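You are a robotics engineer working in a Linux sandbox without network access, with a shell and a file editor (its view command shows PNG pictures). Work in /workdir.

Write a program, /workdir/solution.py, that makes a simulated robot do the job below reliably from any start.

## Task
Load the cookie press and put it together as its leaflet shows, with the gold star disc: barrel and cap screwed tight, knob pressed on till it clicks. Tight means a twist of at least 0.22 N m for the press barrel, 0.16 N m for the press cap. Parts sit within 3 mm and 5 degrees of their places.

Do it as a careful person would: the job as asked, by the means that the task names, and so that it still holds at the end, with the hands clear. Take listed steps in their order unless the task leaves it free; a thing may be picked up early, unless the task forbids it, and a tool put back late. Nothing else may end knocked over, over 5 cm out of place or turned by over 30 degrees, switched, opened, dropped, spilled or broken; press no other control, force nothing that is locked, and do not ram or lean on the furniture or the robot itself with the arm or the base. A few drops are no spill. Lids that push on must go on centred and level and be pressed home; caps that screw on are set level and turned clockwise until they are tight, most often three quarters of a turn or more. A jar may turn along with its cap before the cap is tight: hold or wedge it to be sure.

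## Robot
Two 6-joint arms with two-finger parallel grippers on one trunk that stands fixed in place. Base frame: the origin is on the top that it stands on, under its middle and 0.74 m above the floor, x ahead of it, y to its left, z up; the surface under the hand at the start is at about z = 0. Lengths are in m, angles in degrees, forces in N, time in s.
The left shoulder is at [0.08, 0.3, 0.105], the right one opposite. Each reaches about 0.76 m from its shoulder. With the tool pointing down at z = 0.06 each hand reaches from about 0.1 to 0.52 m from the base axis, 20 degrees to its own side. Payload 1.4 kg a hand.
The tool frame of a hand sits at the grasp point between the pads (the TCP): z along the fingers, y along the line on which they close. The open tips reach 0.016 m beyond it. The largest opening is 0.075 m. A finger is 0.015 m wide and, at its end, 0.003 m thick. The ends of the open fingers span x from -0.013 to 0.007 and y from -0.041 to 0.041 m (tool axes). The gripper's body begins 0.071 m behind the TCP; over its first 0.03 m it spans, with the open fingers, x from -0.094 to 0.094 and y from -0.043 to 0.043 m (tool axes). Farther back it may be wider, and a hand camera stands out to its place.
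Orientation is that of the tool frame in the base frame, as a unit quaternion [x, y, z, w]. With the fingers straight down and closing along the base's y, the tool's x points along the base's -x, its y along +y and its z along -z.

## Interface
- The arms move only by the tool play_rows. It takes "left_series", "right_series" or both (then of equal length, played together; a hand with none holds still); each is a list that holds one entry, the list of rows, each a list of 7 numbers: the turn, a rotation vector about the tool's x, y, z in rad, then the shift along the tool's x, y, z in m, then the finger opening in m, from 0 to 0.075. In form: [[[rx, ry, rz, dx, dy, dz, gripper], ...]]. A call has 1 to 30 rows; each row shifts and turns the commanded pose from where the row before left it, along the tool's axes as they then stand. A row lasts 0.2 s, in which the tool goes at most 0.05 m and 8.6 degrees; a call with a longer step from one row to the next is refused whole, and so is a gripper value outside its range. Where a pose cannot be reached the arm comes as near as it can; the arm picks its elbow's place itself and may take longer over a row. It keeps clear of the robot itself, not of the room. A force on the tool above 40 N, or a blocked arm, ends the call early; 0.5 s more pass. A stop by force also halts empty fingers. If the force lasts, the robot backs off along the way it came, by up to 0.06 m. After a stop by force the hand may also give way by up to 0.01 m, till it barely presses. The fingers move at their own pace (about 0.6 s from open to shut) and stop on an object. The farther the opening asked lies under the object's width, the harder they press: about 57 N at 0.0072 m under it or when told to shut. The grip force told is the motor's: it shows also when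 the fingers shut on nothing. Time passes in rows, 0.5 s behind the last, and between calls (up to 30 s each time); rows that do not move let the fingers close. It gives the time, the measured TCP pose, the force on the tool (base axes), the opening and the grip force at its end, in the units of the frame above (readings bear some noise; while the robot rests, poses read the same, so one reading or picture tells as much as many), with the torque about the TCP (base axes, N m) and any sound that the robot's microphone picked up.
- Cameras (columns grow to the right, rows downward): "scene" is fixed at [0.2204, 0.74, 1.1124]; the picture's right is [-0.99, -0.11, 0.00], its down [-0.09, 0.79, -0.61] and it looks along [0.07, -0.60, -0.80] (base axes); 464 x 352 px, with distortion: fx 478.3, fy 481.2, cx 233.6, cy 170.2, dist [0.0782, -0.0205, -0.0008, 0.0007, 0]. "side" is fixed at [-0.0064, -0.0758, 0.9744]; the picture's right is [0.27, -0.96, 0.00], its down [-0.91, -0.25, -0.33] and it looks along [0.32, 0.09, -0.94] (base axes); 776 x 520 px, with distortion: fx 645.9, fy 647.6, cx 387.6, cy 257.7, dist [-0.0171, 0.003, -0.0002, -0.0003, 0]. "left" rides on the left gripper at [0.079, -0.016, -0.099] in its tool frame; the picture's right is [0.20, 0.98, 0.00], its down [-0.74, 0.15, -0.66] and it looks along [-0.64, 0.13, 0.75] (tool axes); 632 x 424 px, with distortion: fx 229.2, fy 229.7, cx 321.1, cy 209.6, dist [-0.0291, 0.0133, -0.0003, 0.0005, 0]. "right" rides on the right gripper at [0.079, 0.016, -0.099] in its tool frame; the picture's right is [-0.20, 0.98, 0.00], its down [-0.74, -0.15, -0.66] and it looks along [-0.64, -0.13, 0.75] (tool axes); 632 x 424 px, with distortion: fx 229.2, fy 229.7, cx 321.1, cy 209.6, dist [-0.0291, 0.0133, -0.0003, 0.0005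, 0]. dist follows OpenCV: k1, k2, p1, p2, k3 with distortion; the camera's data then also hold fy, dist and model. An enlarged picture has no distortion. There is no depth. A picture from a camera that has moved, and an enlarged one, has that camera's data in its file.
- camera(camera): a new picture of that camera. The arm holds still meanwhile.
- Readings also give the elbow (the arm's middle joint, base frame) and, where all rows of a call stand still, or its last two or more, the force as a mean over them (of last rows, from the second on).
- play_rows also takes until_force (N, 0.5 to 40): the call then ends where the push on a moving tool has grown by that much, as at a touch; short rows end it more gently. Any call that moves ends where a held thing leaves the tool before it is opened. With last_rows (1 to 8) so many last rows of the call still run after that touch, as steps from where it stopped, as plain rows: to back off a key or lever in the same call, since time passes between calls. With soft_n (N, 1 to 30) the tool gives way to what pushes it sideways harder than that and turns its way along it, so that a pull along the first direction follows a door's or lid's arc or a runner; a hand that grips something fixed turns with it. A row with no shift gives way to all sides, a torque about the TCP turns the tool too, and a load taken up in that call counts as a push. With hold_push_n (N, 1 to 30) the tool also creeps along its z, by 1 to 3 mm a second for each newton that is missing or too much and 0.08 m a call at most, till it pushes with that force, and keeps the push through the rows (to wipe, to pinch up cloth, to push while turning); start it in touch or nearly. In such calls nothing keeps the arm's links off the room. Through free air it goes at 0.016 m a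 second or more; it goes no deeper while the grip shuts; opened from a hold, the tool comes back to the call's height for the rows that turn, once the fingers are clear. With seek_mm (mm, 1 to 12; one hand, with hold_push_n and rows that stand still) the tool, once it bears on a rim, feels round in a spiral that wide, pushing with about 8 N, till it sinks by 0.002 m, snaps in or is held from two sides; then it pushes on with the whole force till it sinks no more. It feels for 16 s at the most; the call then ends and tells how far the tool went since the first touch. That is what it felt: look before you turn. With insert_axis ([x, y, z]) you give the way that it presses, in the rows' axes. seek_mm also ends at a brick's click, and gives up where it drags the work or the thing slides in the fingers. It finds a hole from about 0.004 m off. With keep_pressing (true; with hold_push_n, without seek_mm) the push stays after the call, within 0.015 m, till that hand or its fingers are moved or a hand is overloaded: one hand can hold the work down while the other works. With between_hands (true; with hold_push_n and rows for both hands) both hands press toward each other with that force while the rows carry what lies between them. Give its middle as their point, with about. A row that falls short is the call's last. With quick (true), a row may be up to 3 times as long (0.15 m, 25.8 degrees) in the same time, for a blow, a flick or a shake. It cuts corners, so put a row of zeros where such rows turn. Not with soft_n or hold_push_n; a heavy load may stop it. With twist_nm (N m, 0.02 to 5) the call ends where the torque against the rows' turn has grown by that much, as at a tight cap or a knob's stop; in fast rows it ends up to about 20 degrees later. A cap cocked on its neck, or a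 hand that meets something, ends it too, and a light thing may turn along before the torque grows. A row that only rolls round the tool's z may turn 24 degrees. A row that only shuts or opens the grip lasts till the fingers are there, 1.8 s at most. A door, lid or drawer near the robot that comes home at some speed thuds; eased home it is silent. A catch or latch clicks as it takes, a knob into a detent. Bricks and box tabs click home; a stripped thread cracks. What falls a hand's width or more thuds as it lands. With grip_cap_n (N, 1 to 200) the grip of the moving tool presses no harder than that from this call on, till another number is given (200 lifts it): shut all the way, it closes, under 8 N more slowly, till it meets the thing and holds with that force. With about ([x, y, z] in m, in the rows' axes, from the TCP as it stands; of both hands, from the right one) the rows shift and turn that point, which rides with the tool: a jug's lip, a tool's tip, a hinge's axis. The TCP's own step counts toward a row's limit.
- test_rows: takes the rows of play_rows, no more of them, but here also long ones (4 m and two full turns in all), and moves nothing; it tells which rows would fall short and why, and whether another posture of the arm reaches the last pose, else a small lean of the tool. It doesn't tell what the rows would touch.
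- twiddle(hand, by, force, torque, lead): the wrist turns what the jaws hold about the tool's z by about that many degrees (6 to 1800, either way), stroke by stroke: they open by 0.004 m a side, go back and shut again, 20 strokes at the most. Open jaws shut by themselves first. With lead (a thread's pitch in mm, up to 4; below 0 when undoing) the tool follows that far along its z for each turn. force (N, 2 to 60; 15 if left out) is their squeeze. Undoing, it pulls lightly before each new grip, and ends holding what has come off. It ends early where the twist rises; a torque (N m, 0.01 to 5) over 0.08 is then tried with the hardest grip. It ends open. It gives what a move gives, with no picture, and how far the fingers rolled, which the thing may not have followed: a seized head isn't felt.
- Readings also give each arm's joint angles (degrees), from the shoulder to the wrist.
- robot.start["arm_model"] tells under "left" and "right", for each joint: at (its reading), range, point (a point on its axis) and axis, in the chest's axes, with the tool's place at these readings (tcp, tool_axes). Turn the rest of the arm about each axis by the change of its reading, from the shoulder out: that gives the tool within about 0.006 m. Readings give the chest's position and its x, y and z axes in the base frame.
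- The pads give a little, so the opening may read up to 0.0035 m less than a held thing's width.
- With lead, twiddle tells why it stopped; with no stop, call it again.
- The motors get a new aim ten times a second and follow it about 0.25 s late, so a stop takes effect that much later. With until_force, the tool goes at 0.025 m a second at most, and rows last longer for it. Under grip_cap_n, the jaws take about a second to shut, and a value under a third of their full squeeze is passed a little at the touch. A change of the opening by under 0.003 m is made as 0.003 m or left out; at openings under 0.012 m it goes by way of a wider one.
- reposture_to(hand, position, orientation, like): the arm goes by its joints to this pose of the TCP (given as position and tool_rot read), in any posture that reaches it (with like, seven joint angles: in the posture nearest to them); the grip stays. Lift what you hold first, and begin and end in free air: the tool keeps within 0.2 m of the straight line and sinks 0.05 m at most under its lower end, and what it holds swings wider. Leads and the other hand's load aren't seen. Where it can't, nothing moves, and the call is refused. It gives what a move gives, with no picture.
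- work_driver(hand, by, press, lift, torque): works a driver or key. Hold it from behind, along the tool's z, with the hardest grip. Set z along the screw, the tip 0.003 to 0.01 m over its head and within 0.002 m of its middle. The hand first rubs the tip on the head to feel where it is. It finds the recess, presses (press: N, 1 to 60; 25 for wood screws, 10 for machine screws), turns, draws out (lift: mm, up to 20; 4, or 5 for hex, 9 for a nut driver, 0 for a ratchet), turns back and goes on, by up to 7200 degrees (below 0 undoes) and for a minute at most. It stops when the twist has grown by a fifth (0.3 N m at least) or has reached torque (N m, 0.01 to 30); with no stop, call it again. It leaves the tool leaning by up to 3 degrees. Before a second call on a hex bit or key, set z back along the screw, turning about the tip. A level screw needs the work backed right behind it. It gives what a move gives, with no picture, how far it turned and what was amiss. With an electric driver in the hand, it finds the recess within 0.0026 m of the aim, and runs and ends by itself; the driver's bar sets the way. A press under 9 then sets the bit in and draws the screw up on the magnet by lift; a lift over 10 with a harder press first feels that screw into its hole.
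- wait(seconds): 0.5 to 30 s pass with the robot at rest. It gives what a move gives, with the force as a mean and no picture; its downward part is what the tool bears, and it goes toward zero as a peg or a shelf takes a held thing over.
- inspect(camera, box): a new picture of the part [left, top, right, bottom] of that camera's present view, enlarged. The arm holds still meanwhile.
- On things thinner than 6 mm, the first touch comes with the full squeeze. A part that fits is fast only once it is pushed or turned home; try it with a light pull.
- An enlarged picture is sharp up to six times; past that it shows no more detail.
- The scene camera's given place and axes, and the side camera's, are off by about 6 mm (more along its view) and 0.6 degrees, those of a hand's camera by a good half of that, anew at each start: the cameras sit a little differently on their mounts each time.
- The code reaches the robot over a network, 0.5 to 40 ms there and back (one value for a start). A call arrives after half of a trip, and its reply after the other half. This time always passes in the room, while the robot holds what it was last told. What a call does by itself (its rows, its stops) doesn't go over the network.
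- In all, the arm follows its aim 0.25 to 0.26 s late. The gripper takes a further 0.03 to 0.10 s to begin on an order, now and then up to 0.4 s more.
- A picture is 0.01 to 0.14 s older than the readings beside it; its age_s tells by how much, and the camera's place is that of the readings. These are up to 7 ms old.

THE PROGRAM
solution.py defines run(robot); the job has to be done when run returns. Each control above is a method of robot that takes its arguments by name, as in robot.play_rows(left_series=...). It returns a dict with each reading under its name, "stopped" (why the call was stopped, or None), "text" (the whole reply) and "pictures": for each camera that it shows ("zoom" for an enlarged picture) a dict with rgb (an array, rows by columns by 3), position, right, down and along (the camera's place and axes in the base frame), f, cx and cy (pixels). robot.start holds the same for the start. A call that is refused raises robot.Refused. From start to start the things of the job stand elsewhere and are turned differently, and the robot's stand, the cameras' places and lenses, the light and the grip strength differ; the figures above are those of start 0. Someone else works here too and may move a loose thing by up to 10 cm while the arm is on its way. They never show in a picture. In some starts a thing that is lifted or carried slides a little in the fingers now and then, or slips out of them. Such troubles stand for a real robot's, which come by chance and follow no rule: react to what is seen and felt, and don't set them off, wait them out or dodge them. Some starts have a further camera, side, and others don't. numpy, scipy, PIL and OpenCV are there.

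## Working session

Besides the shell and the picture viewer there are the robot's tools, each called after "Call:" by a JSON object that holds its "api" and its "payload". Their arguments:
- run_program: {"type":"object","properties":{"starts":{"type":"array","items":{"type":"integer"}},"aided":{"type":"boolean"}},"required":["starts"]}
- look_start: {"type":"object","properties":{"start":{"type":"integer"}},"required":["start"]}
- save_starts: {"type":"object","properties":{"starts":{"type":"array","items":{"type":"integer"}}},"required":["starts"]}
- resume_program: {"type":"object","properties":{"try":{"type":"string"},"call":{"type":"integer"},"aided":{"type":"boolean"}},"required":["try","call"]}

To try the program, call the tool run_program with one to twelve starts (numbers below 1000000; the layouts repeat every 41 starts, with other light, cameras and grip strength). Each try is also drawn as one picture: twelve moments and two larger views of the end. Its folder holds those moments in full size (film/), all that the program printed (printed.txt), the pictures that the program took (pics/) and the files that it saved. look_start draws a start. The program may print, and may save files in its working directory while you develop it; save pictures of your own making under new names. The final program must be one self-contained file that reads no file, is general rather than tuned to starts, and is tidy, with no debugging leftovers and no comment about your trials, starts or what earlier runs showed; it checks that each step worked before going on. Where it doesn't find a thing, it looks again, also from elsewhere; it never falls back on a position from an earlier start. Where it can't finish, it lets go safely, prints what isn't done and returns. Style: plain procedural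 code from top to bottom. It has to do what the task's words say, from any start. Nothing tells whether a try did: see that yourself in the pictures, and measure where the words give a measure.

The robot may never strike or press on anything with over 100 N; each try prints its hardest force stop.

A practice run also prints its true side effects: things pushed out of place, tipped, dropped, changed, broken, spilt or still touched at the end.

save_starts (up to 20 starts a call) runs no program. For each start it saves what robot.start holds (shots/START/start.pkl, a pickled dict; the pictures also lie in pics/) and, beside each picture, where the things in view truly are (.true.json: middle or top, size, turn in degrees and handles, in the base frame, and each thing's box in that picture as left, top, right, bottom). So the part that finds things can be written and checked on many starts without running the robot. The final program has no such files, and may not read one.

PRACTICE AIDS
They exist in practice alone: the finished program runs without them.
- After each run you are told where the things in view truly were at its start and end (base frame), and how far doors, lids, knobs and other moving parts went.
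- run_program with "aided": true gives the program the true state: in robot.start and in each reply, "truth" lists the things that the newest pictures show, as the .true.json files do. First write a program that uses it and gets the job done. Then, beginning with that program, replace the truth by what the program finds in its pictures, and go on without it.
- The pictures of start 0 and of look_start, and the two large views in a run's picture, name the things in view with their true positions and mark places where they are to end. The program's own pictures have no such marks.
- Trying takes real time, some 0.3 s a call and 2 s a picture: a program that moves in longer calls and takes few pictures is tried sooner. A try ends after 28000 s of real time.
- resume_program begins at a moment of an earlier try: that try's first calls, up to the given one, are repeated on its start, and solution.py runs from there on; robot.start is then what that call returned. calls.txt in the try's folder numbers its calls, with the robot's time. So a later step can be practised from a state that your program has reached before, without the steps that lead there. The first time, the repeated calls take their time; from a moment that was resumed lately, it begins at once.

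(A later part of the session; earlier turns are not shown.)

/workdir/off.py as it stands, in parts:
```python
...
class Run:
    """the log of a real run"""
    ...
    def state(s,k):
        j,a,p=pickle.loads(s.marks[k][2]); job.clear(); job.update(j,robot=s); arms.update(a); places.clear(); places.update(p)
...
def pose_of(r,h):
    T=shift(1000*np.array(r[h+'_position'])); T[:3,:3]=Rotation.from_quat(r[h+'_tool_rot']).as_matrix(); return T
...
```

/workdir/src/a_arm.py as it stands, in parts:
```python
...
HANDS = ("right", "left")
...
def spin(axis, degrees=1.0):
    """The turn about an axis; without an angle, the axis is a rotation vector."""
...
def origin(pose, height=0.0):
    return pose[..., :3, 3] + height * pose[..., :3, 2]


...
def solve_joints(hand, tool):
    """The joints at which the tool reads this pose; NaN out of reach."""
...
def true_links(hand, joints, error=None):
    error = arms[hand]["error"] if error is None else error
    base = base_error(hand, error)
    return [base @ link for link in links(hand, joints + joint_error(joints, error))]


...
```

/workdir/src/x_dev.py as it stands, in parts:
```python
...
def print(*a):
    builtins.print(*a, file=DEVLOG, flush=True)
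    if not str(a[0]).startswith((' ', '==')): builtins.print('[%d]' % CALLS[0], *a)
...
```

```bash
cd /workdir; cat runs/035_start1/dev.txt | cut -c1-220; echo; cat runs/035_start2/dev.txt | cut -c1-220
```

```text
== call 120 surveyed cpu 40
  plan gold disc ('left', [-35.0, 15.0, 111.0, 34.0, -1.0, -4.0], 24, 8) 3.1
  see gold disc 0.83 [ 0.85 -2.41  2.73] 0.2
  see gold disc 0.84 [0.34 0.16 0.64] 0.0
  press foot 0.77 [309.9  -78.39   2.08] [0.16 0.3 ]
  aim 48 [-0.68 -3.38 -6.46] 0.49
  press foot 0.77 [310.26 -78.41   2.41] [0.12 0.34]
  aim 48 [ 1.16 -0.15  0.24] 0.19
  press foot 0.77 [310.29 -78.4    2.47] [0.12 0.35]
  aim 40.01342652794229 [ 1.23 -0.25 -7.73] 0.24
  press foot 0.78 [311.92 -77.44   2.25] [0.19 0.27]
  aim 40.01342652794229 [1.71 0.7  0.26] 0.16
  press foot 0.77 [312.05 -77.43   2.64] [0.08 0.29]
  aim 40.01342652794229 [-0.87 -0.1   0.  ] 0.23
  lower 1.4 [ 0.6   0.15 -0.33] [-0.03 -0.14 -0.33  0.    0.    0.  ]
  press foot 0.64 [310.46 -77.92   2.14] [0.16 0.34]
  height gold disc 0.5 [ 0.01 -0.99  3.02] [-0.18 -1.    2.84] 7.5
  askew gold disc 0.53 [307.13 -69.9   35.29] [-0.02 -0.12  0.99]
trouble: the gold disc is not in its seat
  press foot 0.66 [311.59 -77.33   2.17] [0.18 0.32]
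  press foot 0.65 [311.58 -77.32   2.16] [0.17 0.35]
  height gold disc 0.52 [0.   0.69 6.89] [ 4.08  0.67 10.62] 1.0
  askew gold disc 0.64 [306.26 -70.51  35.93] [ 0.06 -0.05  1.  ]
  plan gold disc ('left', [-55.0, 26.0, 91.0, 39.0, -0.0, -4.0], 31, 8) 3.6
  see gold disc 0.57 [-2.38 -0.31 -0.45] 0.7
  see gold disc 0.53 [-0.4  -0.16 -0.36] 0.2
  [190] stopped in row 1 (left hand): the held thing left the tool; the commanded pose is now the measured one | stopped in row 1 (left hand): the held thing left the tool; the commanded pose is now the measured one
trouble: the gold disc is not in the fingers
trouble: the gold disc is not in the fingers
  press foot 0.67 [310.68 -78.58   1.98] [0.13 0.29]
  press foot 0.66 [310.67 -78.6    1.96] [0.16 0.29]
  height gold disc 0.51 [ 0.   -0.4   3.14] [-3.83 -0.41 -0.44] 6.3
  askew gold disc 0.59 [314.01 -81.15  20.94] [ 0.06 -0.09  0.99]
  plan gold disc ('right', [41.0, 13.0, 108.0, 57.0, -17.0, -105.0], 10, 10) 7.9
  see gold disc 0.48 [-3.86  3.72  6.69] 13.2
  plan gold disc ('right', [48.0, 11.0, 110.0, 43.0, 1.0, -27.0], 10, 8) 5.1
  see gold disc 0.58 [ 0.07  0.39 -4.24] 8.8
  see gold disc 0.57 [ 0.56 -0.02 -1.07] 1.4
trouble: the right hand did not get there: it met something
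trouble: the gold disc is not in the fingers
  press foot 0.57 [284.12 -93.17   2.32] [ 0.06 -0.68]
  press foot 0.61 [284.06 -93.22   2.17] [ 0.07 -0.69]
  height gold disc 0.64 [ 0.01 -1.05  1.24] [ 0.   -1.05  1.22] 5.2
== call 234 gold disc cpu 52
  plan barrel None inf
trouble: no hand can take the barrel
  press foot 0.61 [283.61 -92.35   2.1 ] [-0.01 -0.71]
  plan barrel None inf
trouble: no hand can take the barrel
  press foot 0.61 [283.64 -92.38   2.07] [-0.03 -0.69]
  plan barrel None inf
trouble: no hand can take the barrel
  press foot 0.61 [283.69 -92.33   2.11] [-0.01 -0.72]
  plan barrel None inf
trouble: no hand can take the barrel
  press foot 0.61 [283.62 -92.27   2.14] [ 0.06 -0.72]
  plan barrel None inf
trouble: no hand can take the barrel
  press foot 0.6 [283.62 -92.3    2.08] [ 0.03 -0.73]
  plan barrel None inf
trouble: no hand can take the barrel
  press foot 0.61 [283.66 -92.24   2.13] [ 0.04 -0.76]
not done: barrel, brown dough, cream dough, pink dough, plunger, cap, collar, knob
== call 255 end cpu 56

== call 132 surveyed cpu 45
  plan gold disc ('left', [-22.0, 9.0, 116.0, 40.0, 0.0, 2.0], 17, 9) 2.7
  see gold disc 0.82 [ 1.85  0.19 -1.2 ] 1.3
  see gold disc 0.82 [-1.14 -0.35  0.81] 0.6
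  held gold disc 0.91 [ 0.41  0.5  15.  ] [-0.28 -0.01 -0.96] was [ 1.38  0.1  14.19] gap 45.4
  press foot 0.81 [338.86  22.28   1.24] [-0.35  0.31]
  aim 48 [-0.03 -3.05 -7.41] 0.37
  press foot 0.79 [338.76  21.99   0.83] [-0.39  0.28]
  aim 48 [ 0.56 -0.83 -1.13] 0.22
  press foot 0.8 [338.8   21.99   0.84] [-0.4   0.27]
  aim 40.025502689742964 [ 0.67 -0.86 -9.13] 0.19
  press foot 0.79 [339.06  22.1    1.05] [-0.35  0.27]
  aim 40.025502689742964 [ 0.58 -0.69 -0.33] 0.17
  lower 1.4 [-0.4   1.3  -0.56] [ 0.05 -0.25 -0.33  0.06  0.01  0.01]
  press foot 0.7 [339.37  23.12   1.14] [-0.48  0.35]
  height gold disc 0.55 [ 0.   -0.01  1.18] [ 0.31 -0.01  1.54] 9.1
  askew gold disc 0.63 [338.45  23.7   23.02] [ 0.12 -0.08  0.99]
trouble: the gold disc is not in its seat
  press foot 0.71 [339.54  22.86   1.27] [-0.53  0.37]
  plan gold disc ('left', [-45.0, 14.0, 111.0, 28.0, -6.0, -10.0], 38, 8) 5.6
  see gold disc 0.46 [1.08 0.9  0.75] 2.0
  found gold disc [340.18  25.98  17.39] [ 0.07 -0.    1.  ] 0.62
  plan gold disc None inf
  plan gold disc None inf
trouble: no hand can take the gold disc
  plan gold disc None inf
  plan gold disc None inf
trouble: no hand can take the gold disc
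  plan gold disc None inf
  plan gold disc None inf
trouble: no hand can take the gold disc
  plan gold disc None inf
  plan gold disc None inf
trouble: no hand can take the gold disc
  plan gold disc None inf
  plan gold disc None inf
trouble: no hand can take the gold disc
not done: gold disc, barrel, brown dough, cream dough, pink dough, plunger, cap, collar, knob
== call 198 end cpu 53
```

```bash
cd /workdir; cat mont.py; cat > pics.py <<'EOF'
# usage: pics.py RUN firstcall lastcall -> my/m.png
import sys
from off import *
r=Run(sys.argv[1]); a,b=int(sys.argv[2]),int(sys.argv[3])
ims=[]
for i,l in enumerate(r.pics):
    if a<=l['call']<=b:
        im=cv2.imread(r.F[i]); im=cv2.resize(im,None,fx=380/max(im.shape[:2]),fy=380/max(im.shape[:2]),interpolation=cv2.INTER_AREA)
        cv2.putText(im,'%d %s'%(l['call'],l['hand']),(4,16),0,0.55,(0,0,255),2); ims.append(im)
n=len(ims); c=min(n,4); W=380
out=np.zeros((((n+c-1)//c)*W,c*W,3),np.uint8)
for k,im in enumerate(ims): out[k//c*W:k//c*W+im.shape[0],k%c*W:k%c*W+im.shape[1]]=im
cv2.imwrite('my/'+(sys.argv[4] if len(sys.argv)>4 else 'm')+'.png',out); print(n)
EOF
python3 pics.py 035_start1 155 190; python3 pics.py 035_start2 160 176 m2
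```

```text
import sys,cv2,numpy as np
def mont(ims,cols,out,scale=1.0,labels=None):
    ims=[cv2.imread(i) if isinstance(i,str) else i for i in ims]
    h=max(i.shape[0] for i in ims); w=max(i.shape[1] for i in ims)
    rows=(len(ims)+cols-1)//cols
    M=np.zeros((rows*h,cols*w,3),np.uint8)
    for k,i in enumerate(ims):
        i=i.copy()
        if labels: cv2.putText(i,str(labels[k]),(4,int(16/scale)),0,0.55/scale,(0,255,0),max(1,int(1.5/scale)))
        M[k//cols*h:k//cols*h+i.shape[0],k%cols*w:k%cols*w+i.shape[1]]=i
    if scale!=1: M=cv2.resize(M,None,fx=scale,fy=scale,interpolation=cv2.INTER_AREA if scale<1 else cv2.INTER_CUBIC)
    cv2.imwrite(out,M)
if __name__=='__main__':
    cols=int(sys.argv[1]); sc=float(sys.argv[2]); fs=sys.argv[3:]
    mont(fs,cols,'my/m.png',sc,[f.split('/')[1][-10:]+'/'+f.split('/')[-1][:-4] for f in fs])
11
6
```

View /workdir/my/m.png

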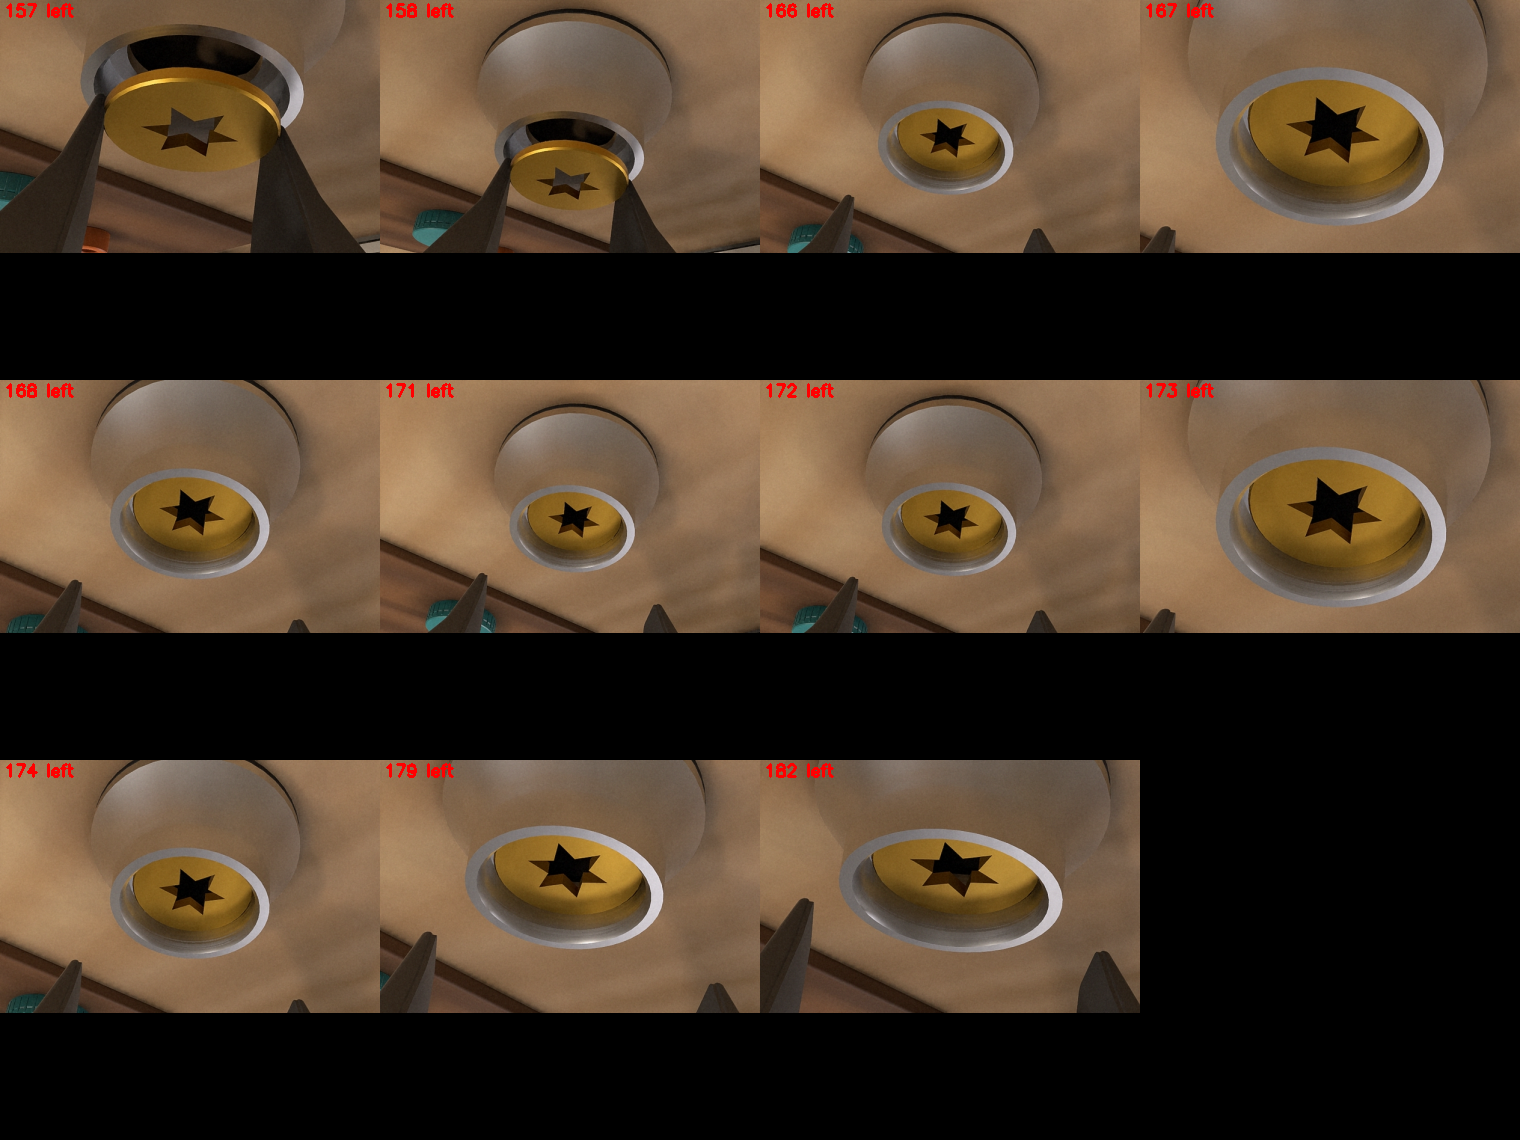

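View /workdir/my/m2.png

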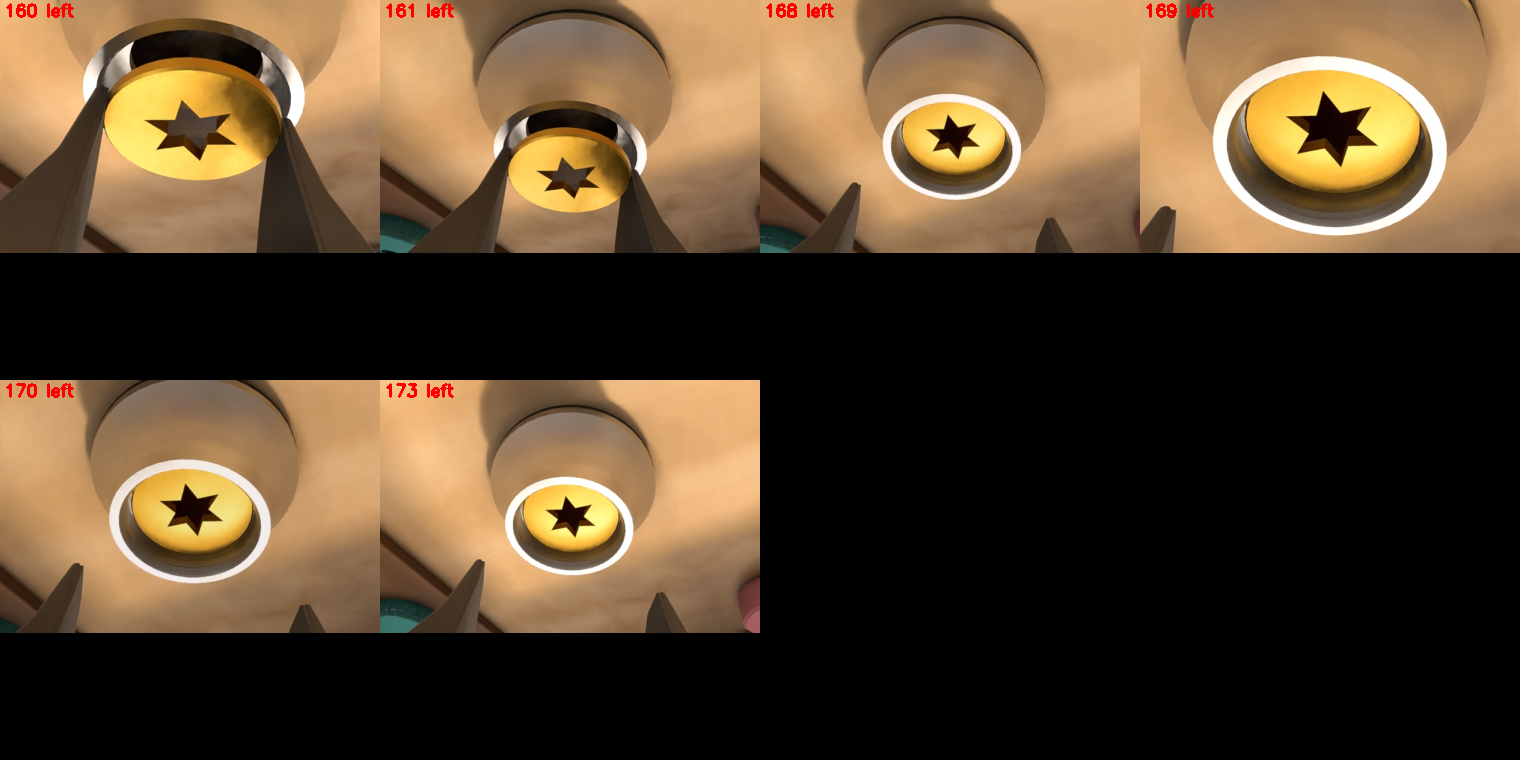

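```bash
cd /workdir; cat > trace.py <<'EOF'
# usage: trace.py RUN firstcall lastcall : command vs joints for each play
import sys
from off import *
def trace(r):
    """yields call, hand, command joints, joints, reply, kw"""
    cmd={}
    for c,k,kw,rep in r.plays:
        if k!='play_rows': continue
        h='left' if 'left_series' in kw else 'right'
        for hh in HANDS:
            if hh not in cmd and hh!=h: cmd[hh]=pose_of(rep,hh)
        if h not in cmd: cmd[h]=None
        if cmd[h] is not None:
            for row in kw[h+'_series'][0]:
                M=spin(np.degrees(row[:3])); M[:3,3]=1000*np.array(row[3:6]); cmd[h]=cmd[h]@M
        if cmd[h] is None or rep['stopped'] or 'out of reach' in rep['text']: cmd[h]=pose_of(rep,h)
        yield c,h,solve_joints(h,cmd[h]),solve_joints(h,pose_of(rep,h)),rep,kw
if __name__=='__main__':
    r=Run(sys.argv[1]); a,b=int(sys.argv[2]),int(sys.argv[3]); r.state(0)
    for c,h,qc,q,rep,kw in trace(r):
        if a<=c<=b: print(c,h[0],len(kw[h+'_series'][0]),'q',q.round(0),'trail',(qc-q).round(1),'tcp',origin(true_links(h,q)[3]).round(1),'F',rep[h+'_ft_force'],'gap %.1f'%(rep[h+'_finger_gap']*1000),rep['stopped'] or '',rep.get('heard') or '')
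EOF
python3 trace.py 035_start0 285 340; echo; python3 trace.py 035_start0 526 570
```

```text
285 r 1 q [ 43.  21.  80.  62. -19. -51.] trail [-0.1  1.  -1.5  1.2 -0.1 -0.3] tcp [342.3  -8.1 124.5] F [-1.9, -1.4, -0.9] gap 75.1  
286 r 1 q [ 43.  22.  78.  63. -19. -51.] trail [-0.1  0.6 -1.   0.6 -0.1 -0.4] tcp [343.5  -8.  125.6] F [3.1, 3.4, 1.7] gap 75.1  
287 r 1 q [ 43.  22.  78.  63. -19. -51.] trail [-0.2  0.5 -1.   0.5 -0.1 -0.5] tcp [343.3  -7.9 125.3] F [0.3, 0.4, 0.1] gap 75.1  
288 r 1 q [ 43.  22.  78.  63. -19. -51.] trail [-0.3  0.3 -0.9  0.5 -0.1 -0.4] tcp [344.   -7.8 125.5] F [0.6, 2.2, 0.4] gap 75.1  
289 r 1 q [ 43.  22.  79.  63. -19. -51.] trail [-0.3  0.5 -1.2  0.8 -0.2 -0.4] tcp [344.6  -7.9 125.7] F [1.7, 2.4, 0.9] gap 75.1  
290 r 1 q [ 43.  22.  78.  63. -19. -51.] trail [-0.2  0.4 -1.   0.6 -0.  -0.3] tcp [344.4  -8.2 126. ] F [-2.0, -0.5, 0.2] gap 47.0  
291 r 2 q [ 43.  22.  78.  63. -19. -51.] trail [-0.3  0.4 -1.   0.6 -0.  -0.3] tcp [344.4  -8.1 126. ] F [-1.7, -0.4, -0.3] gap 47.0  
292 r 1 q [ 43.  21.  79.  62. -19. -51.] trail [-0.1  1.  -1.2  0.9 -0.2 -0.2] tcp [342.5  -7.8 126.2] F [2.5, 0.7, 1.8] gap 47.0  
293 r 1 q [ 43.  21.  79.  62. -19. -51.] trail [-0.1  0.5 -0.3  0.2 -0.5 -0.3] tcp [342.   -7.5 126.3] F [2.1, 1.6, 1.9] gap 47.0  
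294 r 15 q [ 44.  19.  84.  57. -14. -35.] trail [ 0.5  5.3  3.   6.2  1.8 -0.1] tcp [341.2  -8.7 122.9] F [2.6, 1.8, 19.1] gap 47.0  
295 r 4 q [ 45.  18.  86.  53.  -6. -15.] trail [ 0.4  5.1  3.4  6.6  0.4 -0.2] tcp [340.1  -8.3 122.4] F [1.2, -1.2, 17.2] gap 47.0  
296 r 4 q [47. 18. 86. 53.  3.  5.] trail [ 0.5  5.2  3.1  6.8 -0.3  0.1] tcp [339.5  -7.4 122.2] F [1.7, -0.2, 17.8] gap 47.0  
297 r 4 q [48. 20. 83. 57. 11. 25.] trail [ 0.5  5.4  2.7  6.1 -1.4 -0.2] tcp [338.9  -6.4 121.9] F [-2.6, -4.5, 14.3] gap 47.0  
298 r 4 q [49. 23. 78. 65. 18. 46.] trail [ 0.4  5.8  2.   4.8 -2.4 -0.1] tcp [338.7  -5.6 122.4] F [1.6, -4.1, 13.4] gap 47.0  
299 r 4 q [50. 28. 69. 76. 22. 68.] trail [ 0.4  5.4  2.1  2.5 -3.  -0.3] tcp [339.8  -3.6 122.2] F [-2.3, -4.9, 14.2] gap 47.0  
300 r 2 q [50. 31. 64. 82. 23. 79.] trail [ 0.3  5.6  1.9  1.6 -3.3 -0.4] tcp [340.4  -2.6 122.7] F [0.9, -1.7, 17.6] gap 47.0  
301 r 7 q [50. 31. 65. 82. 23. 79.] trail [ 0.2  0.8 -0.6  0.4 -0.5 -0.3] tcp [341.7  -3.8 124.7] F [0.0, -0.4, 0.4] gap 47.0  
302 r 1 q [50. 31. 65. 82. 23. 79.] trail [ 0.2  0.8 -0.6  0.4 -0.4 -0.2] tcp [341.3  -3.5 124.4] F [-0.4, -0.1, 0.5] gap 50.2  
303 r 2 q [50. 31. 65. 82. 23. 79.] trail [ 0.2  0.8 -0.6  0.4 -0.4 -0.2] tcp [341.3  -3.5 124.4] F [-0.3, -0.9, -0.1] gap 50.2  
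304 r 1 q [50. 31. 66. 81. 23. 79.] trail [-0.   0.9 -1.5  0.9 -0.4 -0.1] tcp [339.3  -4.  121.2] F [-1.4, -1.3, -1.0] gap 65.1  
305 r 2 q [50. 31. 66. 81. 23. 79.] trail [-0.   0.9 -1.5  0.9 -0.4 -0.1] tcp [339.3  -4.  121.2] F [-0.3, -2.5, -1.2] gap 65.1  
306 r 1 q [50. 31. 65. 82. 23. 79.] trail [-0.1  0.6 -1.   0.4 -0.4 -0.3] tcp [339.4  -3.7 121. ] F [-0.8, -0.5, -0.4] gap 75.1  
307 r 2 q [50. 31. 65. 82. 23. 79.] trail [-0.1  0.6 -1.   0.4 -0.4 -0.3] tcp [339.4  -3.7 121.1] F [-1.0, -1.4, -0.7] gap 75.1  
308 r 26 q [ 43.  21.  81.  61. -19. -50.] trail [-0.2  0.6 -1.5  1.2 -0.1 -0.5] tcp [340.6  -7.8 120.9] F [-6.2, -3.8, -3.2] gap 75.1  
310 r 1 q [ 43.  21.  80.  62. -19. -50.] trail [-0.3  0.8 -1.7  1.2 -0.1 -0.4] tcp [341.3  -7.9 121. ] F [-1.4, -1.0, -0.8] gap 75.1  
311 r 1 q [ 43.  21.  82.  61. -19. -50.] trail [-0.1  0.4 -1.4  1.  -0.1 -0.1] tcp [339.6  -7.9 116. ] F [1.4, 2.5, 1.8] gap 75.1  
312 r 1 q [ 43.  21.  83.  60. -19. -50.] trail [-0.1  0.4 -1.2  1.  -0.2 -0.1] tcp [338.4  -7.9 112. ] F [1.1, -0.5, 1.3] gap 75.1  
313 r 1 q [ 43.  21.  84.  59. -19. -50.] trail [-0.   0.4 -1.3  0.9 -0.2 -0.1] tcp [336.9  -8.7 107.2] F [-1.6, -2.2, -1.0] gap 75.1  
314 r 1 q [ 43.  21.  85.  58. -19. -50.] trail [-0.1  0.4 -1.1  0.8 -0.2 -0.2] tcp [335.7  -9.5 103.4] F [1.8, 1.1, 0.5] gap 75.1  
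315 r 1 q [ 43.  21.  85.  58. -19. -50.] trail [-0.   0.3 -0.9  0.7 -0.1 -0.1] tcp [334.4  -9.7  99.7] F [1.4, 0.4, 0.6] gap 75.1  
316 r 1 q [ 44.  21.  86.  57. -19. -50.] trail [-0.2  0.4 -1.   0.8 -0.2 -0.3] tcp [332.8  -9.4  96.5] F [-0.1, 0.6, 0.8] gap 75.1  
317 r 1 q [ 44.  21.  87.  56. -19. -49.] trail [-0.1  0.4 -1.   0.9 -0.1 -0.3] tcp [331.   -9.2  93.1] F [5.2, 4.2, 1.3] gap 75.1  
318 r 1 q [ 44.  21.  88.  56. -19. -49.] trail [ 0.1  0.4 -0.9  0.7 -0.1 -0.1] tcp [330.7 -10.   90.8] F [4.5, 4.3, 1.5] gap 75.1  
319 r 1 q [ 44.  21.  88.  56. -19. -49.] trail [-0.   0.3 -0.8  0.7 -0.2 -0.1] tcp [329.9  -9.4  89.7] F [1.7, -0.4, 0.4] gap 75.1  
320 r 2 q [ 44.  21.  88.  56. -19. -49.] trail [-0.   0.3 -0.8  0.7 -0.2 -0.1] tcp [329.9  -9.4  89.7] F [2.0, -0.3, 0.7] gap 75.1  
321 r 5 q [ 42.  18.  84.  63. -20. -51.] trail [-0.1  0.3 -1.9  1.9 -0.3 -0.2] tcp [331.2 -26.7 122.9] F [0.4, 0.4, -1.8] gap 75.1  
322 r 2 q [ 42.  18.  84.  62. -19. -51.] trail [-0.   0.3 -1.1  1.  -0.1 -0.1] tcp [330.8 -26.3 119.1] F [2.2, 0.8, 0.7] gap 75.1  
323 r 1 q [ 42.  18.  85.  62. -19. -51.] trail [ 0.1  0.3 -1.   1.  -0.1 -0.1] tcp [331.2 -26.9 115.3] F [3.7, 2.7, 2.3] gap 75.1  
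324 r 1 q [ 42.  18.  86.  60. -19. -51.] trail [ 0.1  0.3 -1.3  1.3 -0.1 -0.1] tcp [331.5 -26.8 109.9] F [1.1, 1.6, 0.8] gap 75.1  
325 r 1 q [ 42.  18.  88.  59. -19. -51.] trail [-0.1  0.4 -1.4  1.4 -0.2 -0.1] tcp [330.9 -26.5 105. ] F [-0.2, -0.4, 0.5] gap 75.1  
327 r 10 q [ 51.   1. 101.  42.  12.  14.] trail [-0.2  0.1 -0.8  0.6 -0.1 -0. ] tcp [314.8 -19.9 157. ] F [0.2, -1.8, -0.8] gap 75.1  
328 r 1 q [ 51.   1. 101.  42.  12.  14.] trail [-0.2  0.3 -1.3  0.9 -0.  -0.2] tcp [314.4 -20.7 158.4] F [3.4, 4.0, 1.9] gap 75.1  
329 r 1 q [ 51.   1. 101.  42.  12.  14.] trail [-0.2  0.3 -1.1  0.6 -0.1 -0.2] tcp [314.8 -21.3 159. ] F [-0.2, -1.6, -0.3] gap 65.1  
330 r 2 q [ 51.   1. 101.  42.  12.  14.] trail [-0.2  0.3 -1.1  0.6 -0.1 -0.2] tcp [314.8 -21.3 159. ] F [-0.6, -0.6, -0.4] gap 65.1  
332 r 6 q [ 50.   3. 103.  38.  12.  14.] trail [-0.4  0.6 -0.9  0.6 -0.6 -0.6] tcp [326.7 -15.1 142.5] F [1.1, 2.1, 2.0] gap 65.1  
333 r 1 q [ 50.   3. 103.  38.  11.  13.] trail [-0.4  0.7 -1.4  0.8 -0.5 -0.7] tcp [327.7 -16.4 141.8] F [-0.5, -0.2, -0.9] gap 65.1  
334 r 1 q [ 50.   3. 102.  38.  11.  13.] trail [-0.4  0.9 -1.8  1.3 -0.5 -0.5] tcp [328.4 -15.6 142.8] F [-1.0, -1.1, -1.8] gap 65.1  
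336 r 6 q [ 49.   6. 104.  33.  11.  13.] trail [-0.4  0.8 -1.2  0.7 -0.4 -0.2] tcp [339.   -8.9 123.6] F [-0.5, 0.0, 1.6] gap 65.1  
337 r 1 q [ 49.   6. 104.  34.  10.  12.] trail [-0.2  0.8 -1.6  1.  -0.1 -0.1] tcp [341.1 -10.  122.3] F [-2.8, -2.9, -1.3] gap 65.1  
338 r 1 q [ 49.   6. 104.  33.  10.  12.] trail [-0.3  0.4 -0.8  0.6 -0.3 -0. ] tcp [339.1  -9.4 119.7] F [3.6, 2.6, 2.3] gap 65.1  
339 r 1 q [ 49.   6. 104.  33.  10.  12.] trail [-0.2  0.3 -0.7  0.5 -0.2 -0.1] tcp [339.6  -9.9 119.5] F [0.9, 1.2, 0.7] gap 65.1  
340 r 2 q [ 49.   6. 104.  33.  10.  12.] trail [-0.2  0.3 -0.7  0.5 -0.2 -0.1] tcp [339.6  -9.9 119.4] F [1.1, 0.8, 1.4] gap 65.1  

526 l 19 q [30. -5. 92. 83.  0.  0.] trail [ 0.3 -0.3  0.3  0.2 -0.1 -0.1] tcp [262.9 415.6 198.3] F [-2.0, -1.7, -2.6] gap 57.2  
527 r 18 q [31. 20. 99. 30. -4. -8.] trail [ 0.1  0.6 -1.5  1.2 -0.4 -0.1] tcp [429.2 -71.8  59.7] F [-2.2, -1.8, 1.1] gap 65.1  
528 r 1 q [31. 20. 99. 30. -4. -8.] trail [-0.1  0.6 -2.1  1.4 -0.6 -0.2] tcp [428.8 -70.7  60.3] F [-4.8, -3.6, -1.4] gap 65.1  
529 r 1 q [31. 20. 99. 30. -4. -8.] trail [ 0.   0.6 -2.1  1.5 -0.5  0.1] tcp [429.3 -71.   60.6] F [-0.3, -0.6, -0.4] gap 57.0  
530 r 2 q [31. 20. 99. 30. -4. -8.] trail [ 0.   0.6 -2.1  1.5 -0.5  0.1] tcp [429.3 -71.   60.6] F [-1.1, -0.8, 0.5] gap 57.0  
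532 r 5 q [31. 23. 99. 27. -4. -8.] trail [ 0.1  0.5 -1.9  1.2 -0.1 -0. ] tcp [436.6 -66.   42.6] F [0.8, 0.5, -0.7] gap 57.0  
533 r 2 q [ 31.  23. 100.  27.  -4.  -8.] trail [ 0.1  0.2 -0.9  0.9 -0.3 -0.1] tcp [435.6 -67.3  37.8] F [-1.3, -1.2, -0.7] gap 57.0  
534 r 1 q [ 31.  23. 101.  26.  -4.  -8.] trail [ 0.1  0.4 -1.4  1.  -0.1  0. ] tcp [433.6 -69.2  33.2] F [1.9, 1.5, 0.6] gap 57.0  
535 r 1 q [ 31.  23. 103.  24.  -4.  -8.] trail [ 0.2  0.4 -1.9  1.6  0.   0. ] tcp [430.8 -71.5  26.2] F [1.6, 1.1, 0.6] gap 57.0  
536 r 1 q [ 31.  23. 104.  23.  -4.  -8.] trail [-0.1  0.2 -1.4  1.6 -0.3  0. ] tcp [429.8 -71.4  21.3] F [-3.9, -2.4, -0.9] gap 57.0  
537 r 1 q [ 31.  23. 105.  22.  -4.  -8.] trail [-0.   0.3 -0.7  1.2 -0.2 -0.1] tcp [430.6 -70.   20.1] F [3.7, 1.6, 2.6] gap 57.0  
538 r 1 q [ 31.  23. 105.  21.  -4.  -8.] trail [ 0.2  0.3 -0.2  0.3  0.  -0. ] tcp [431.  -70.5  19.7] F [-0.9, 0.2, 4.1] gap 57.0  
539 r 1 q [ 31.  23. 105.  21.  -4.  -8.] trail [ 0.2  0.3 -0.2  0.2  0.  -0. ] tcp [431.  -70.5  19.8] F [0.0, 0.5, 2.1] gap 57.0  
540 r 2 q [ 31.  23. 105.  21.  -4.  -8.] trail [ 0.2  0.3 -0.2  0.2  0.  -0. ] tcp [431.  -70.5  19.8] F [-0.2, -0.2, 2.8] gap 57.0  
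541 r 5 q [ 31.  16. 107.  27.  -4.  -8.] trail [ 0.  -0.1 -1.4  1.3 -0.1  0.1] tcp [410.3 -85.6  50.1] F [4.3, 2.4, -0.5] gap 57.0  
542 r 1 q [ 31.  15. 107.  28.  -4.  -8.] trail [-0.2  0.1 -2.1  1.4 -0.3  0.2] tcp [408.5 -85.7  53. ] F [-3.4, -0.8, -2.0] gap 57.0  
543 r 2 q [ 29.  20.  98.  31. -10. -18.] trail [-0.   0.6 -2.   1.5 -0.4 -0.1] tcp [431.7 -75.5  60.6] F [-5.8, -2.1, -2.0] gap 57.0  
544 r 2 q [ 29.  20. 100.  31.  -9. -18.] trail [-0.   0.3 -1.1  1.  -0.4 -0. ] tcp [430.4 -76.5  55.8] F [0.5, 0.9, 0.7] gap 57.0  
545 r 1 q [ 29.  20. 101.  29. -10. -18.] trail [ 0.2  0.4 -1.6  1.1 -0.1  0. ] tcp [427.8 -78.6  49.5] F [1.5, 1.5, 1.0] gap 57.0  
546 r 1 q [ 29.  20. 102.  28.  -9. -18.] trail [-0.   0.2 -1.3  1.2 -0.5 -0. ] tcp [425.9 -79.9  43.5] F [-0.3, -0.1, 1.3] gap 57.0  
547 r 1 q [ 29.  20. 103.  28.  -9. -18.] trail [ 0.2  0.2 -0.8  0.6 -0.1  0.1] tcp [424.2 -81.2  39.4] F [-0.8, -0.4, 0.2] gap 57.0  
548 r 1 q [ 29.  21.  98.  32. -10. -19.] trail [ 0.1  0.2 -1.2  1.  -0.5  0.1] tcp [434.2 -75.3  61.5] F [1.7, 1.5, 1.3] gap 57.0  
549 r 1 q [ 29.  21.  97.  32. -10. -18.] trail [ 0.1 -0.  -1.6  1.4 -0.6  0.1] tcp [434.4 -74.5  62.6] F [0.3, -0.1, -1.4] gap 57.0  
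550 r 1 q [ 29.  21.  97.  33. -10. -18.] trail [-0.  -0.2 -1.3  0.8 -0.7  0.2] tcp [434.  -73.8  65.6] F [-2.2, -1.5, -2.6] gap 57.0  
551 r 1 q [ 29.  21.  97.  33. -10. -19.] trail [ 0.  -0.1 -1.5  1.  -0.6  0.2] tcp [434.1 -74.   65.7] F [-0.7, -0.1, -0.9] gap 57.0  
552 r 2 q [ 29.  21.  97.  33. -10. -19.] trail [ 0.  -0.1 -1.5  1.  -0.6  0.2] tcp [434.1 -74.   65.7] F [-0.5, 0.4, -0.8] gap 57.0  
554 r 5 q [ 29.  24.  98.  29. -10. -19.] trail [ 0.2  0.3 -1.4  0.6 -0.2  0.4] tcp [439.9 -69.7  43.4] F [-0.6, -0.6, -0.4] gap 57.0  
555 r 1 q [ 29.  24.  97.  29. -10. -18.] trail [ 0.3  0.2 -1.4  0.9 -0.1  0.4] tcp [443.9 -67.2  48.2] F [-1.4, -1.5, -1.1] gap 57.0  
557 r 7 q [ 30.  27.  97.  26. -10. -18.] trail [ 0.2  0.3 -1.3  0.6 -0.1  0.5] tcp [448.3 -59.6  24. ] F [-5.4, -3.0, -0.3] gap 57.0  
558 r 1 q [ 30.  28.  96.  26. -10. -17.] trail [ 0.3  0.2 -1.6  1.1 -0.1  0.1] tcp [450.5 -57.2  26.2] F [0.0, -0.8, -0.2] gap 57.0  
559 r 1 q [ 30.  28.  96.  26. -10. -17.] trail [ 0.3  0.  -1.4  1.2  0.   0. ] tcp [451.6 -55.7  28.2] F [-1.3, -1.6, -1.6] gap 57.0  
560 r 1 q [ 30.  28.  95.  27. -10. -18.] trail [ 0.3 -0.1 -1.1  0.8 -0.1  0.2] tcp [451.1 -56.2  29.4] F [-1.7, -1.0, -0.2] gap 57.0  
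561 r 1 q [ 30.  28.  95.  27.  -9. -18.] trail [ 0.2 -0.  -1.1  0.9 -0.3  0.1] tcp [451.5 -56.1  29.6] F [0.1, 0.3, 0.3] gap 35.4  
562 r 2 q [ 30.  28.  95.  27.  -9. -18.] trail [ 0.2 -0.1 -1.1  0.9 -0.3  0.1] tcp [451.5 -56.   29.6] F [-0.1, 0.0, 0.2] gap 35.4  
563 r 5 q [ 30.  25.  90.  35.  -9. -18.] trail [ 0.1  0.  -2.1  1.  -0.3 -0. ] tcp [446.7 -59.2  62.2] F [-5.2, -3.5, -2.3] gap 35.4  
564 r 2 q [ 30.  25.  91.  35.  -9. -18.] trail [ 0.1  0.3 -1.   0.4 -0.3  0. ] tcp [445.1 -61.2  58.4] F [0.6, 0.1, -0.2] gap 35.4  
565 r 1 q [ 30.  25.  93.  34.  -9. -18.] trail [ 0.2  0.3 -1.6  0.9 -0.1  0.1] tcp [442.1 -63.8  51.5] F [0.7, 1.3, 1.8] gap 35.4  
566 r 1 q [ 30.  25.  94.  33.  -9. -18.] trail [-0.   0.4 -1.5  0.9 -0.3  0. ] tcp [438.9 -65.4  45.4] F [-2.7, -0.9, -1.5] gap 35.4  
567 r 1 q [ 30.  25.  95.  33.  -9. -18.] trail [ 0.   0.3 -1.5  0.8 -0.4 -0.1] tcp [435.1 -67.8  38.4] F [-6.2, -3.9, -1.7] gap 35.4  
568 r 2 q [ 30.  25.  96.  32.  -8. -18.] trail [ 0.1  0.3 -1.1  0.6 -0.3 -0.1] tcp [432.8 -70.   33.6] F [0.2, 0.1, 0.4] gap 35.4  
569 r 1 q [ 30.  25.  97.  31.  -8. -18.] trail [ 0.1  0.4 -1.4  1.3 -0.1 -0.1] tcp [431.1 -70.9  29. ] F [-2.8, -1.9, -0.2] gap 35.4  
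570 r 1 q [ 30.  25.  98.  30.  -8. -18.] trail [ 0.2  0.4 -0.6  0.9 -0.1  0.1] tcp [432.  -71.   27.7] F [0.5, 0.5, 3.2] gap 35.4  
```

View /workdir/runs/035_start0/film.png

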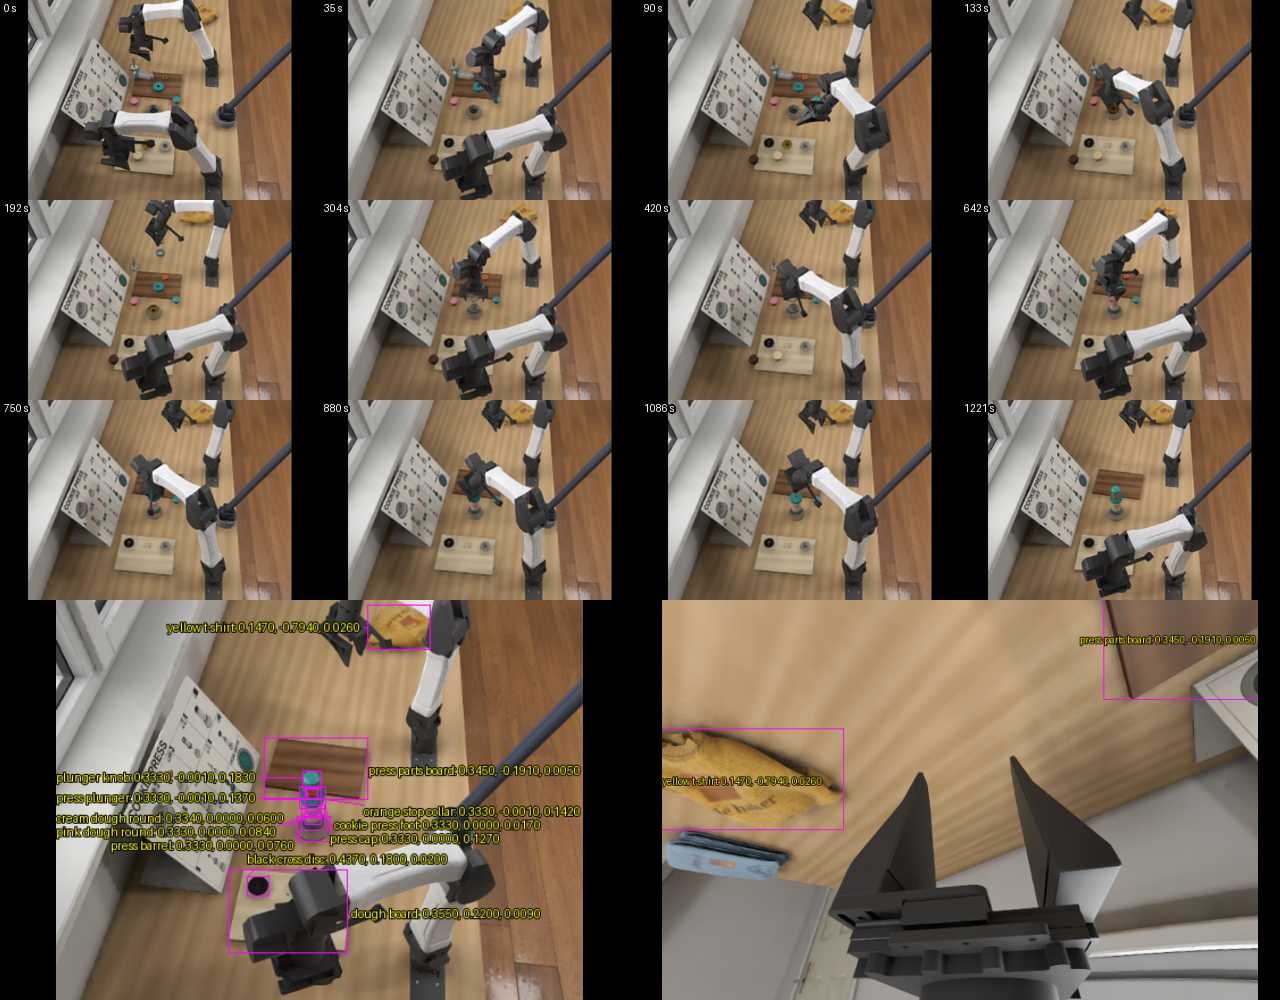

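```bash
cd /workdir; python3 trace.py 035_start0 1 290 | grep " r " | awk '$3>=4' | cut -c1-150; python3 - <<'EOF'
from off import *
r=Run('035_start0')
seen=set()
for c,k,kw,rep in r.plays:
    t=' / '.join(l for l in rep['text'].split('\n') if not l.startswith(('time:', 'left_', 'right_', 'chest')))
    key=re.sub(r'[-0-9.]+','#',t)
    if key not in seen: seen.add(key); print(c,t[:300])
EOF
```

```text
1 r 4 q [ 1. 12. 88. 73. -0.  0.] trail [0. 0. 0. 0. 0. 0.] tcp [ 373.5 -296.3  140.6] F [5.6, -1.0, 3.3] gap 75.1  
2 r 7 q [-30.  -5.  92.  83.   0.  -0.] trail [0.5 0.  0.1 0.4 0.1 0.3] tcp [ 268.2 -422.3  197.9] F [0.5, 1.2, 0.6] gap 75.1  
14 r 12 q [ 41. -17. 106.  79. -11.  42.] trail [ 0.1  0.5 -0.2 -0.2 -0.2 -0. ] tcp [ 172.  -125.   188.3] F [3.3, -0.5, 2.0] gap 0.0  
29 r 6 q [ 52.  10.  70.  81. -10.  69.] trail [ 0.   1.  -1.1  0.5 -0.1  0. ] tcp [224.5  24.  242. ] F [-2.3, -4.7, -4.8] gap 0.0  
45 r 6 q [ 45.   6.  92.  56. -35. 100.] trail [-0.1 -0.1  0.2 -0.2 -0.5 -0. ] tcp [240.8  64.2 225.6] F [1.2, 2.3, 0.7] gap 0.0  
57 r 29 q [ 61.  -9. 112.  83.  44. -79.] trail [-0.3  0.2  0.2 -0.2  0.1 -0.8] tcp [ 284.  -193.9  209.2] F [2.1, 3.0, 1.4] gap 0.0  
68 r 5 q [ 36. -20. 116.  80.  45. -96.] trail [-0.6  0.3  0.3 -1.   0.3 -0.6] tcp [ 303.1 -309.8  230.1] F [0.8, 1.5, 1.4] gap 0.0  
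77 r 4 q [  7.  -7. 110.  83.  40. -99.] trail [-0.2  0.3 -0.5  0.2 -0.1 -0.5] tcp [ 302.7 -412.7  198.1] F [0.7, 1.9, -0.1] gap 0.0  
92 r 19 q [-30.  -5.  92.  83.   0.  -0.] trail [ 0.4  0.5 -0.6  0.2  0.1  0.4] tcp [ 265.  -420.1  196.6] F [2.3, -0.4, 0.0] gap 0.0  
176 r 10 q [ 22. -14. 135.  23.  17.  16.] trail [ 0.4  0.3  0.2 -0.4  0.4  0.6] tcp [ 353.9 -217.6   72.1] F [1.4, 1.2, 1.3] gap 0.0  
180 r 4 q [ 21. -10. 135.  18.  16.  15.] trail [ 0.1  0.5 -0.1 -0.2 -0.1 -0. ] tcp [ 367.4 -218.5   59.3] F [-1.0, -0.3, 0.1] gap 65.3  
182 r 6 q [ 20.  -5. 135.  12.  15.  14.] trail [ 0.   0.6 -0.1 -0.1 -0.1  0.1] tcp [ 383.2 -220.4   42.4] F [-1.1, -0.4, 1.0] gap 65.3  
186 r 5 q [ 20.  -8. 128.  24.  15.  14.] trail [ 0.1  0.1 -0.6 -0.7  0.1  0. ] tcp [ 378.2 -222.    79.8] F [-0.8, -1.1, -1.6] gap 47.0  
189 r 19 q [ 17.   9. 115.  66.  50. -81.] trail [ 0.2  0.2 -0.2  0.1  1.3 -0.3] tcp [ 357.1 -372.7  138.7] F [-2.5, -0.5, -1.8] gap 47.0  
192 r 8 q [ 17.  12. 120.  58.  50. -81.] trail [ 0.3  0.6 -0.2 -0.   1.   0.1] tcp [ 356.9 -373.6  102.3] F [1.0, 0.5, -1.1] gap 47.0  
194 r 4 q [ 17.  13. 121.  56.  51. -81.] trail [ 0.2  0.5 -0.3  0.2  0.8  0.2] tcp [ 357.8 -373.4   97. ] F [-1.5, -0.5, -0.5] gap 47.0  
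202 r 5 q [ 24.  13. 115.  69.  50. -71.] trail [ 0.1  0.6 -1.   0.8 -0.4 -0.2] tcp [ 351.1 -340.4  122.3] F [-0.3, -2.0, -0.7] gap 65.1  
204 r 18 q [-15.  -8. 110.  55.  -0.  -3.] trail [ 0.3  0.  -0.3 -0.2  0.1  0.4] tcp [ 337.4 -374.5  136.9] F [3.2, 0.0, 1.0] gap 65.1  
208 r 4 q [-15.  -6. 112.  50.   0.  -3.] trail [ 0.7  0.6 -0.1 -0.1  0.6  0.4] tcp [ 348.3 -378.5  122.1] F [-1.3, -0.4, 1.1] gap 65.1  
211 r 6 q [-15.  -4. 116.  45.   0.  -2.] trail [ 0.7  0.8 -0.5  0.3  0.8  0.3] tcp [ 357.2 -379.5   99.2] F [0.1, -0.2, 1.2] gap 65.1  
215 r 5 q [-14.  -4. 107.  55.   1.  -2.] trail [ 0.5  0.4 -1.4  0.4  0.3  0.2] tcp [ 354.3 -378.9  136.4] F [-0.3, 0.3, -2.8] gap 47.0  
218 r 22 q [45. 19. 77. 61. -3. -7.] trail [ 0.1  0.5 -1.2  0.2  0.  -0.1] tcp [343.3  -9.7 150.8] F [-2.6, -3.7, -4.1] gap 47.0  
242 r 5 q [46. 18. 84. 54. -2. -7.] trail [ 0.2  0.5 -0.6 -0.  -0.1 -0.1] tcp [343.2  -8.5 129.3] F [2.5, 2.7, 3.1] gap 47.3  
246 r 16 q [47. 18. 85. 54.  4.  7.] trail [ 0.   5.5  3.   6.8 -0.9  0.2] tcp [340.9  -7.6 125.2] F [0.9, 0.1, 16.9] gap 47.0  
247 r 4 q [48. 20. 81. 58. 12. 27.] trail [ 0.3  5.4  3.   5.8 -1.7  0.4] tcp [341.8  -7.3 125.2] F [-3.8, -4.0, 15.4] gap 47.0  
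248 r 4 q [49. 23. 76. 66. 19. 48.] trail [ 0.2  5.8  2.1  4.9 -2.3  0.6] tcp [340.8  -5.  125.2] F [-0.4, -0.3, 16.4] gap 47.0  
250 r 4 q [50. 32. 62. 84. 23. 82.] trail [ 0.2  5.7  1.9  1.2 -2.9 -0.3] tcp [341.9  -2.9 125.6] F [-1.9, -4.8, 13.7] gap 47.0  
251 r 7 q [50. 32. 63. 84. 23. 82.] trail [ 0.2  0.6 -0.2  0.3 -0.5 -0.2] tcp [344.1  -4.2 127.6] F [-3.0, -4.5, -3.0] gap 47.0  
258 r 26 q [ 43.  21.  80.  61. -18. -47.] trail [-0.3  0.9 -1.3  0.9 -0.6 -0.7] tcp [342.6  -9.1 125.8] F [-1.5, -1.8, 0.0] gap 75.1  
268 r 15 q [ 44.  17.  86.  54. -13. -31.] trail [ 0.3  5.3  3.1  6.8  1.3 -0.1] tcp [340.3  -9.2 124.1] F [4.1, 1.4, 18.3] gap 46.4  
269 r 4 q [ 46.  16.  88.  51.  -4. -11.] trail [ 0.4  5.4  2.9  7.7  0.3 -0. ] tcp [339.8  -8.5 123.3] F [0.9, -0.6, 15.8] gap 46.4  
270 r 4 q [47. 17. 87. 52.  6.  9.] trail [ 0.6  5.3  2.9  7.4 -0.7 -0.1] tcp [340.   -7.4 123.2] F [1.7, -1.9, 16.9] gap 46.4  
271 r 4 q [49. 20. 83. 57. 14. 29.] trail [ 0.8  5.4  2.6  6.4 -1.6 -0.2] tcp [340.6  -6.3 123.3] F [1.5, -0.9, 18.7] gap 46.4  
272 r 4 q [50. 24. 76. 67. 20. 50.] trail [ 0.7  5.4  2.3  4.6 -2.6 -0.2] tcp [341.1  -5.  123. ] F [-1.2, -7.4, 14.3] gap 46.4  
273 r 4 q [50. 30. 67. 79. 24. 73.] trail [ 0.5  5.5  2.   2.2 -3.4 -0.6] tcp [341.   -3.1 123.8] F [-2.2, -5.4, 13.6] gap 46.4  
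275 r 7 q [50. 31. 65. 81. 25. 78.] trail [ 0.   1.1 -1.1  0.9 -0.8 -0.6] tcp [342.8  -3.6 125.7] F [-1.3, -1.6, 0.6] gap 46.4  
283 r 26 q [ 43.  21.  80.  62. -19. -51.] trail [-0.1  1.2 -1.9  1.4  0.  -0.2] tcp [340.6  -8.2 124.2] F [-1.2, 0.5, 0.4] gap 75.1  
1 right joints allow a turn about the tool's z of: [120.0, -120.0]
3 left joints allow a turn about the tool's z of: [120.0, -120.0]
448 left joints allow a turn about the tool's z of: [120.0, -120.0] / stopped in row 1 (left hand): the held thing left the tool; the commanded pose is now the measured one
468 left joints allow a turn about the tool's z of: [120.0, -120.0] / heard: thud
608 right joints allow a turn about the tool's z of: [170.0, -70.0] / stopped in row 1 (right hand): the held thing left the tool; the commanded pose is now the measured one
1126 right joints allow a turn about the tool's z of: [180.0, -60.0] / heard: snap
```

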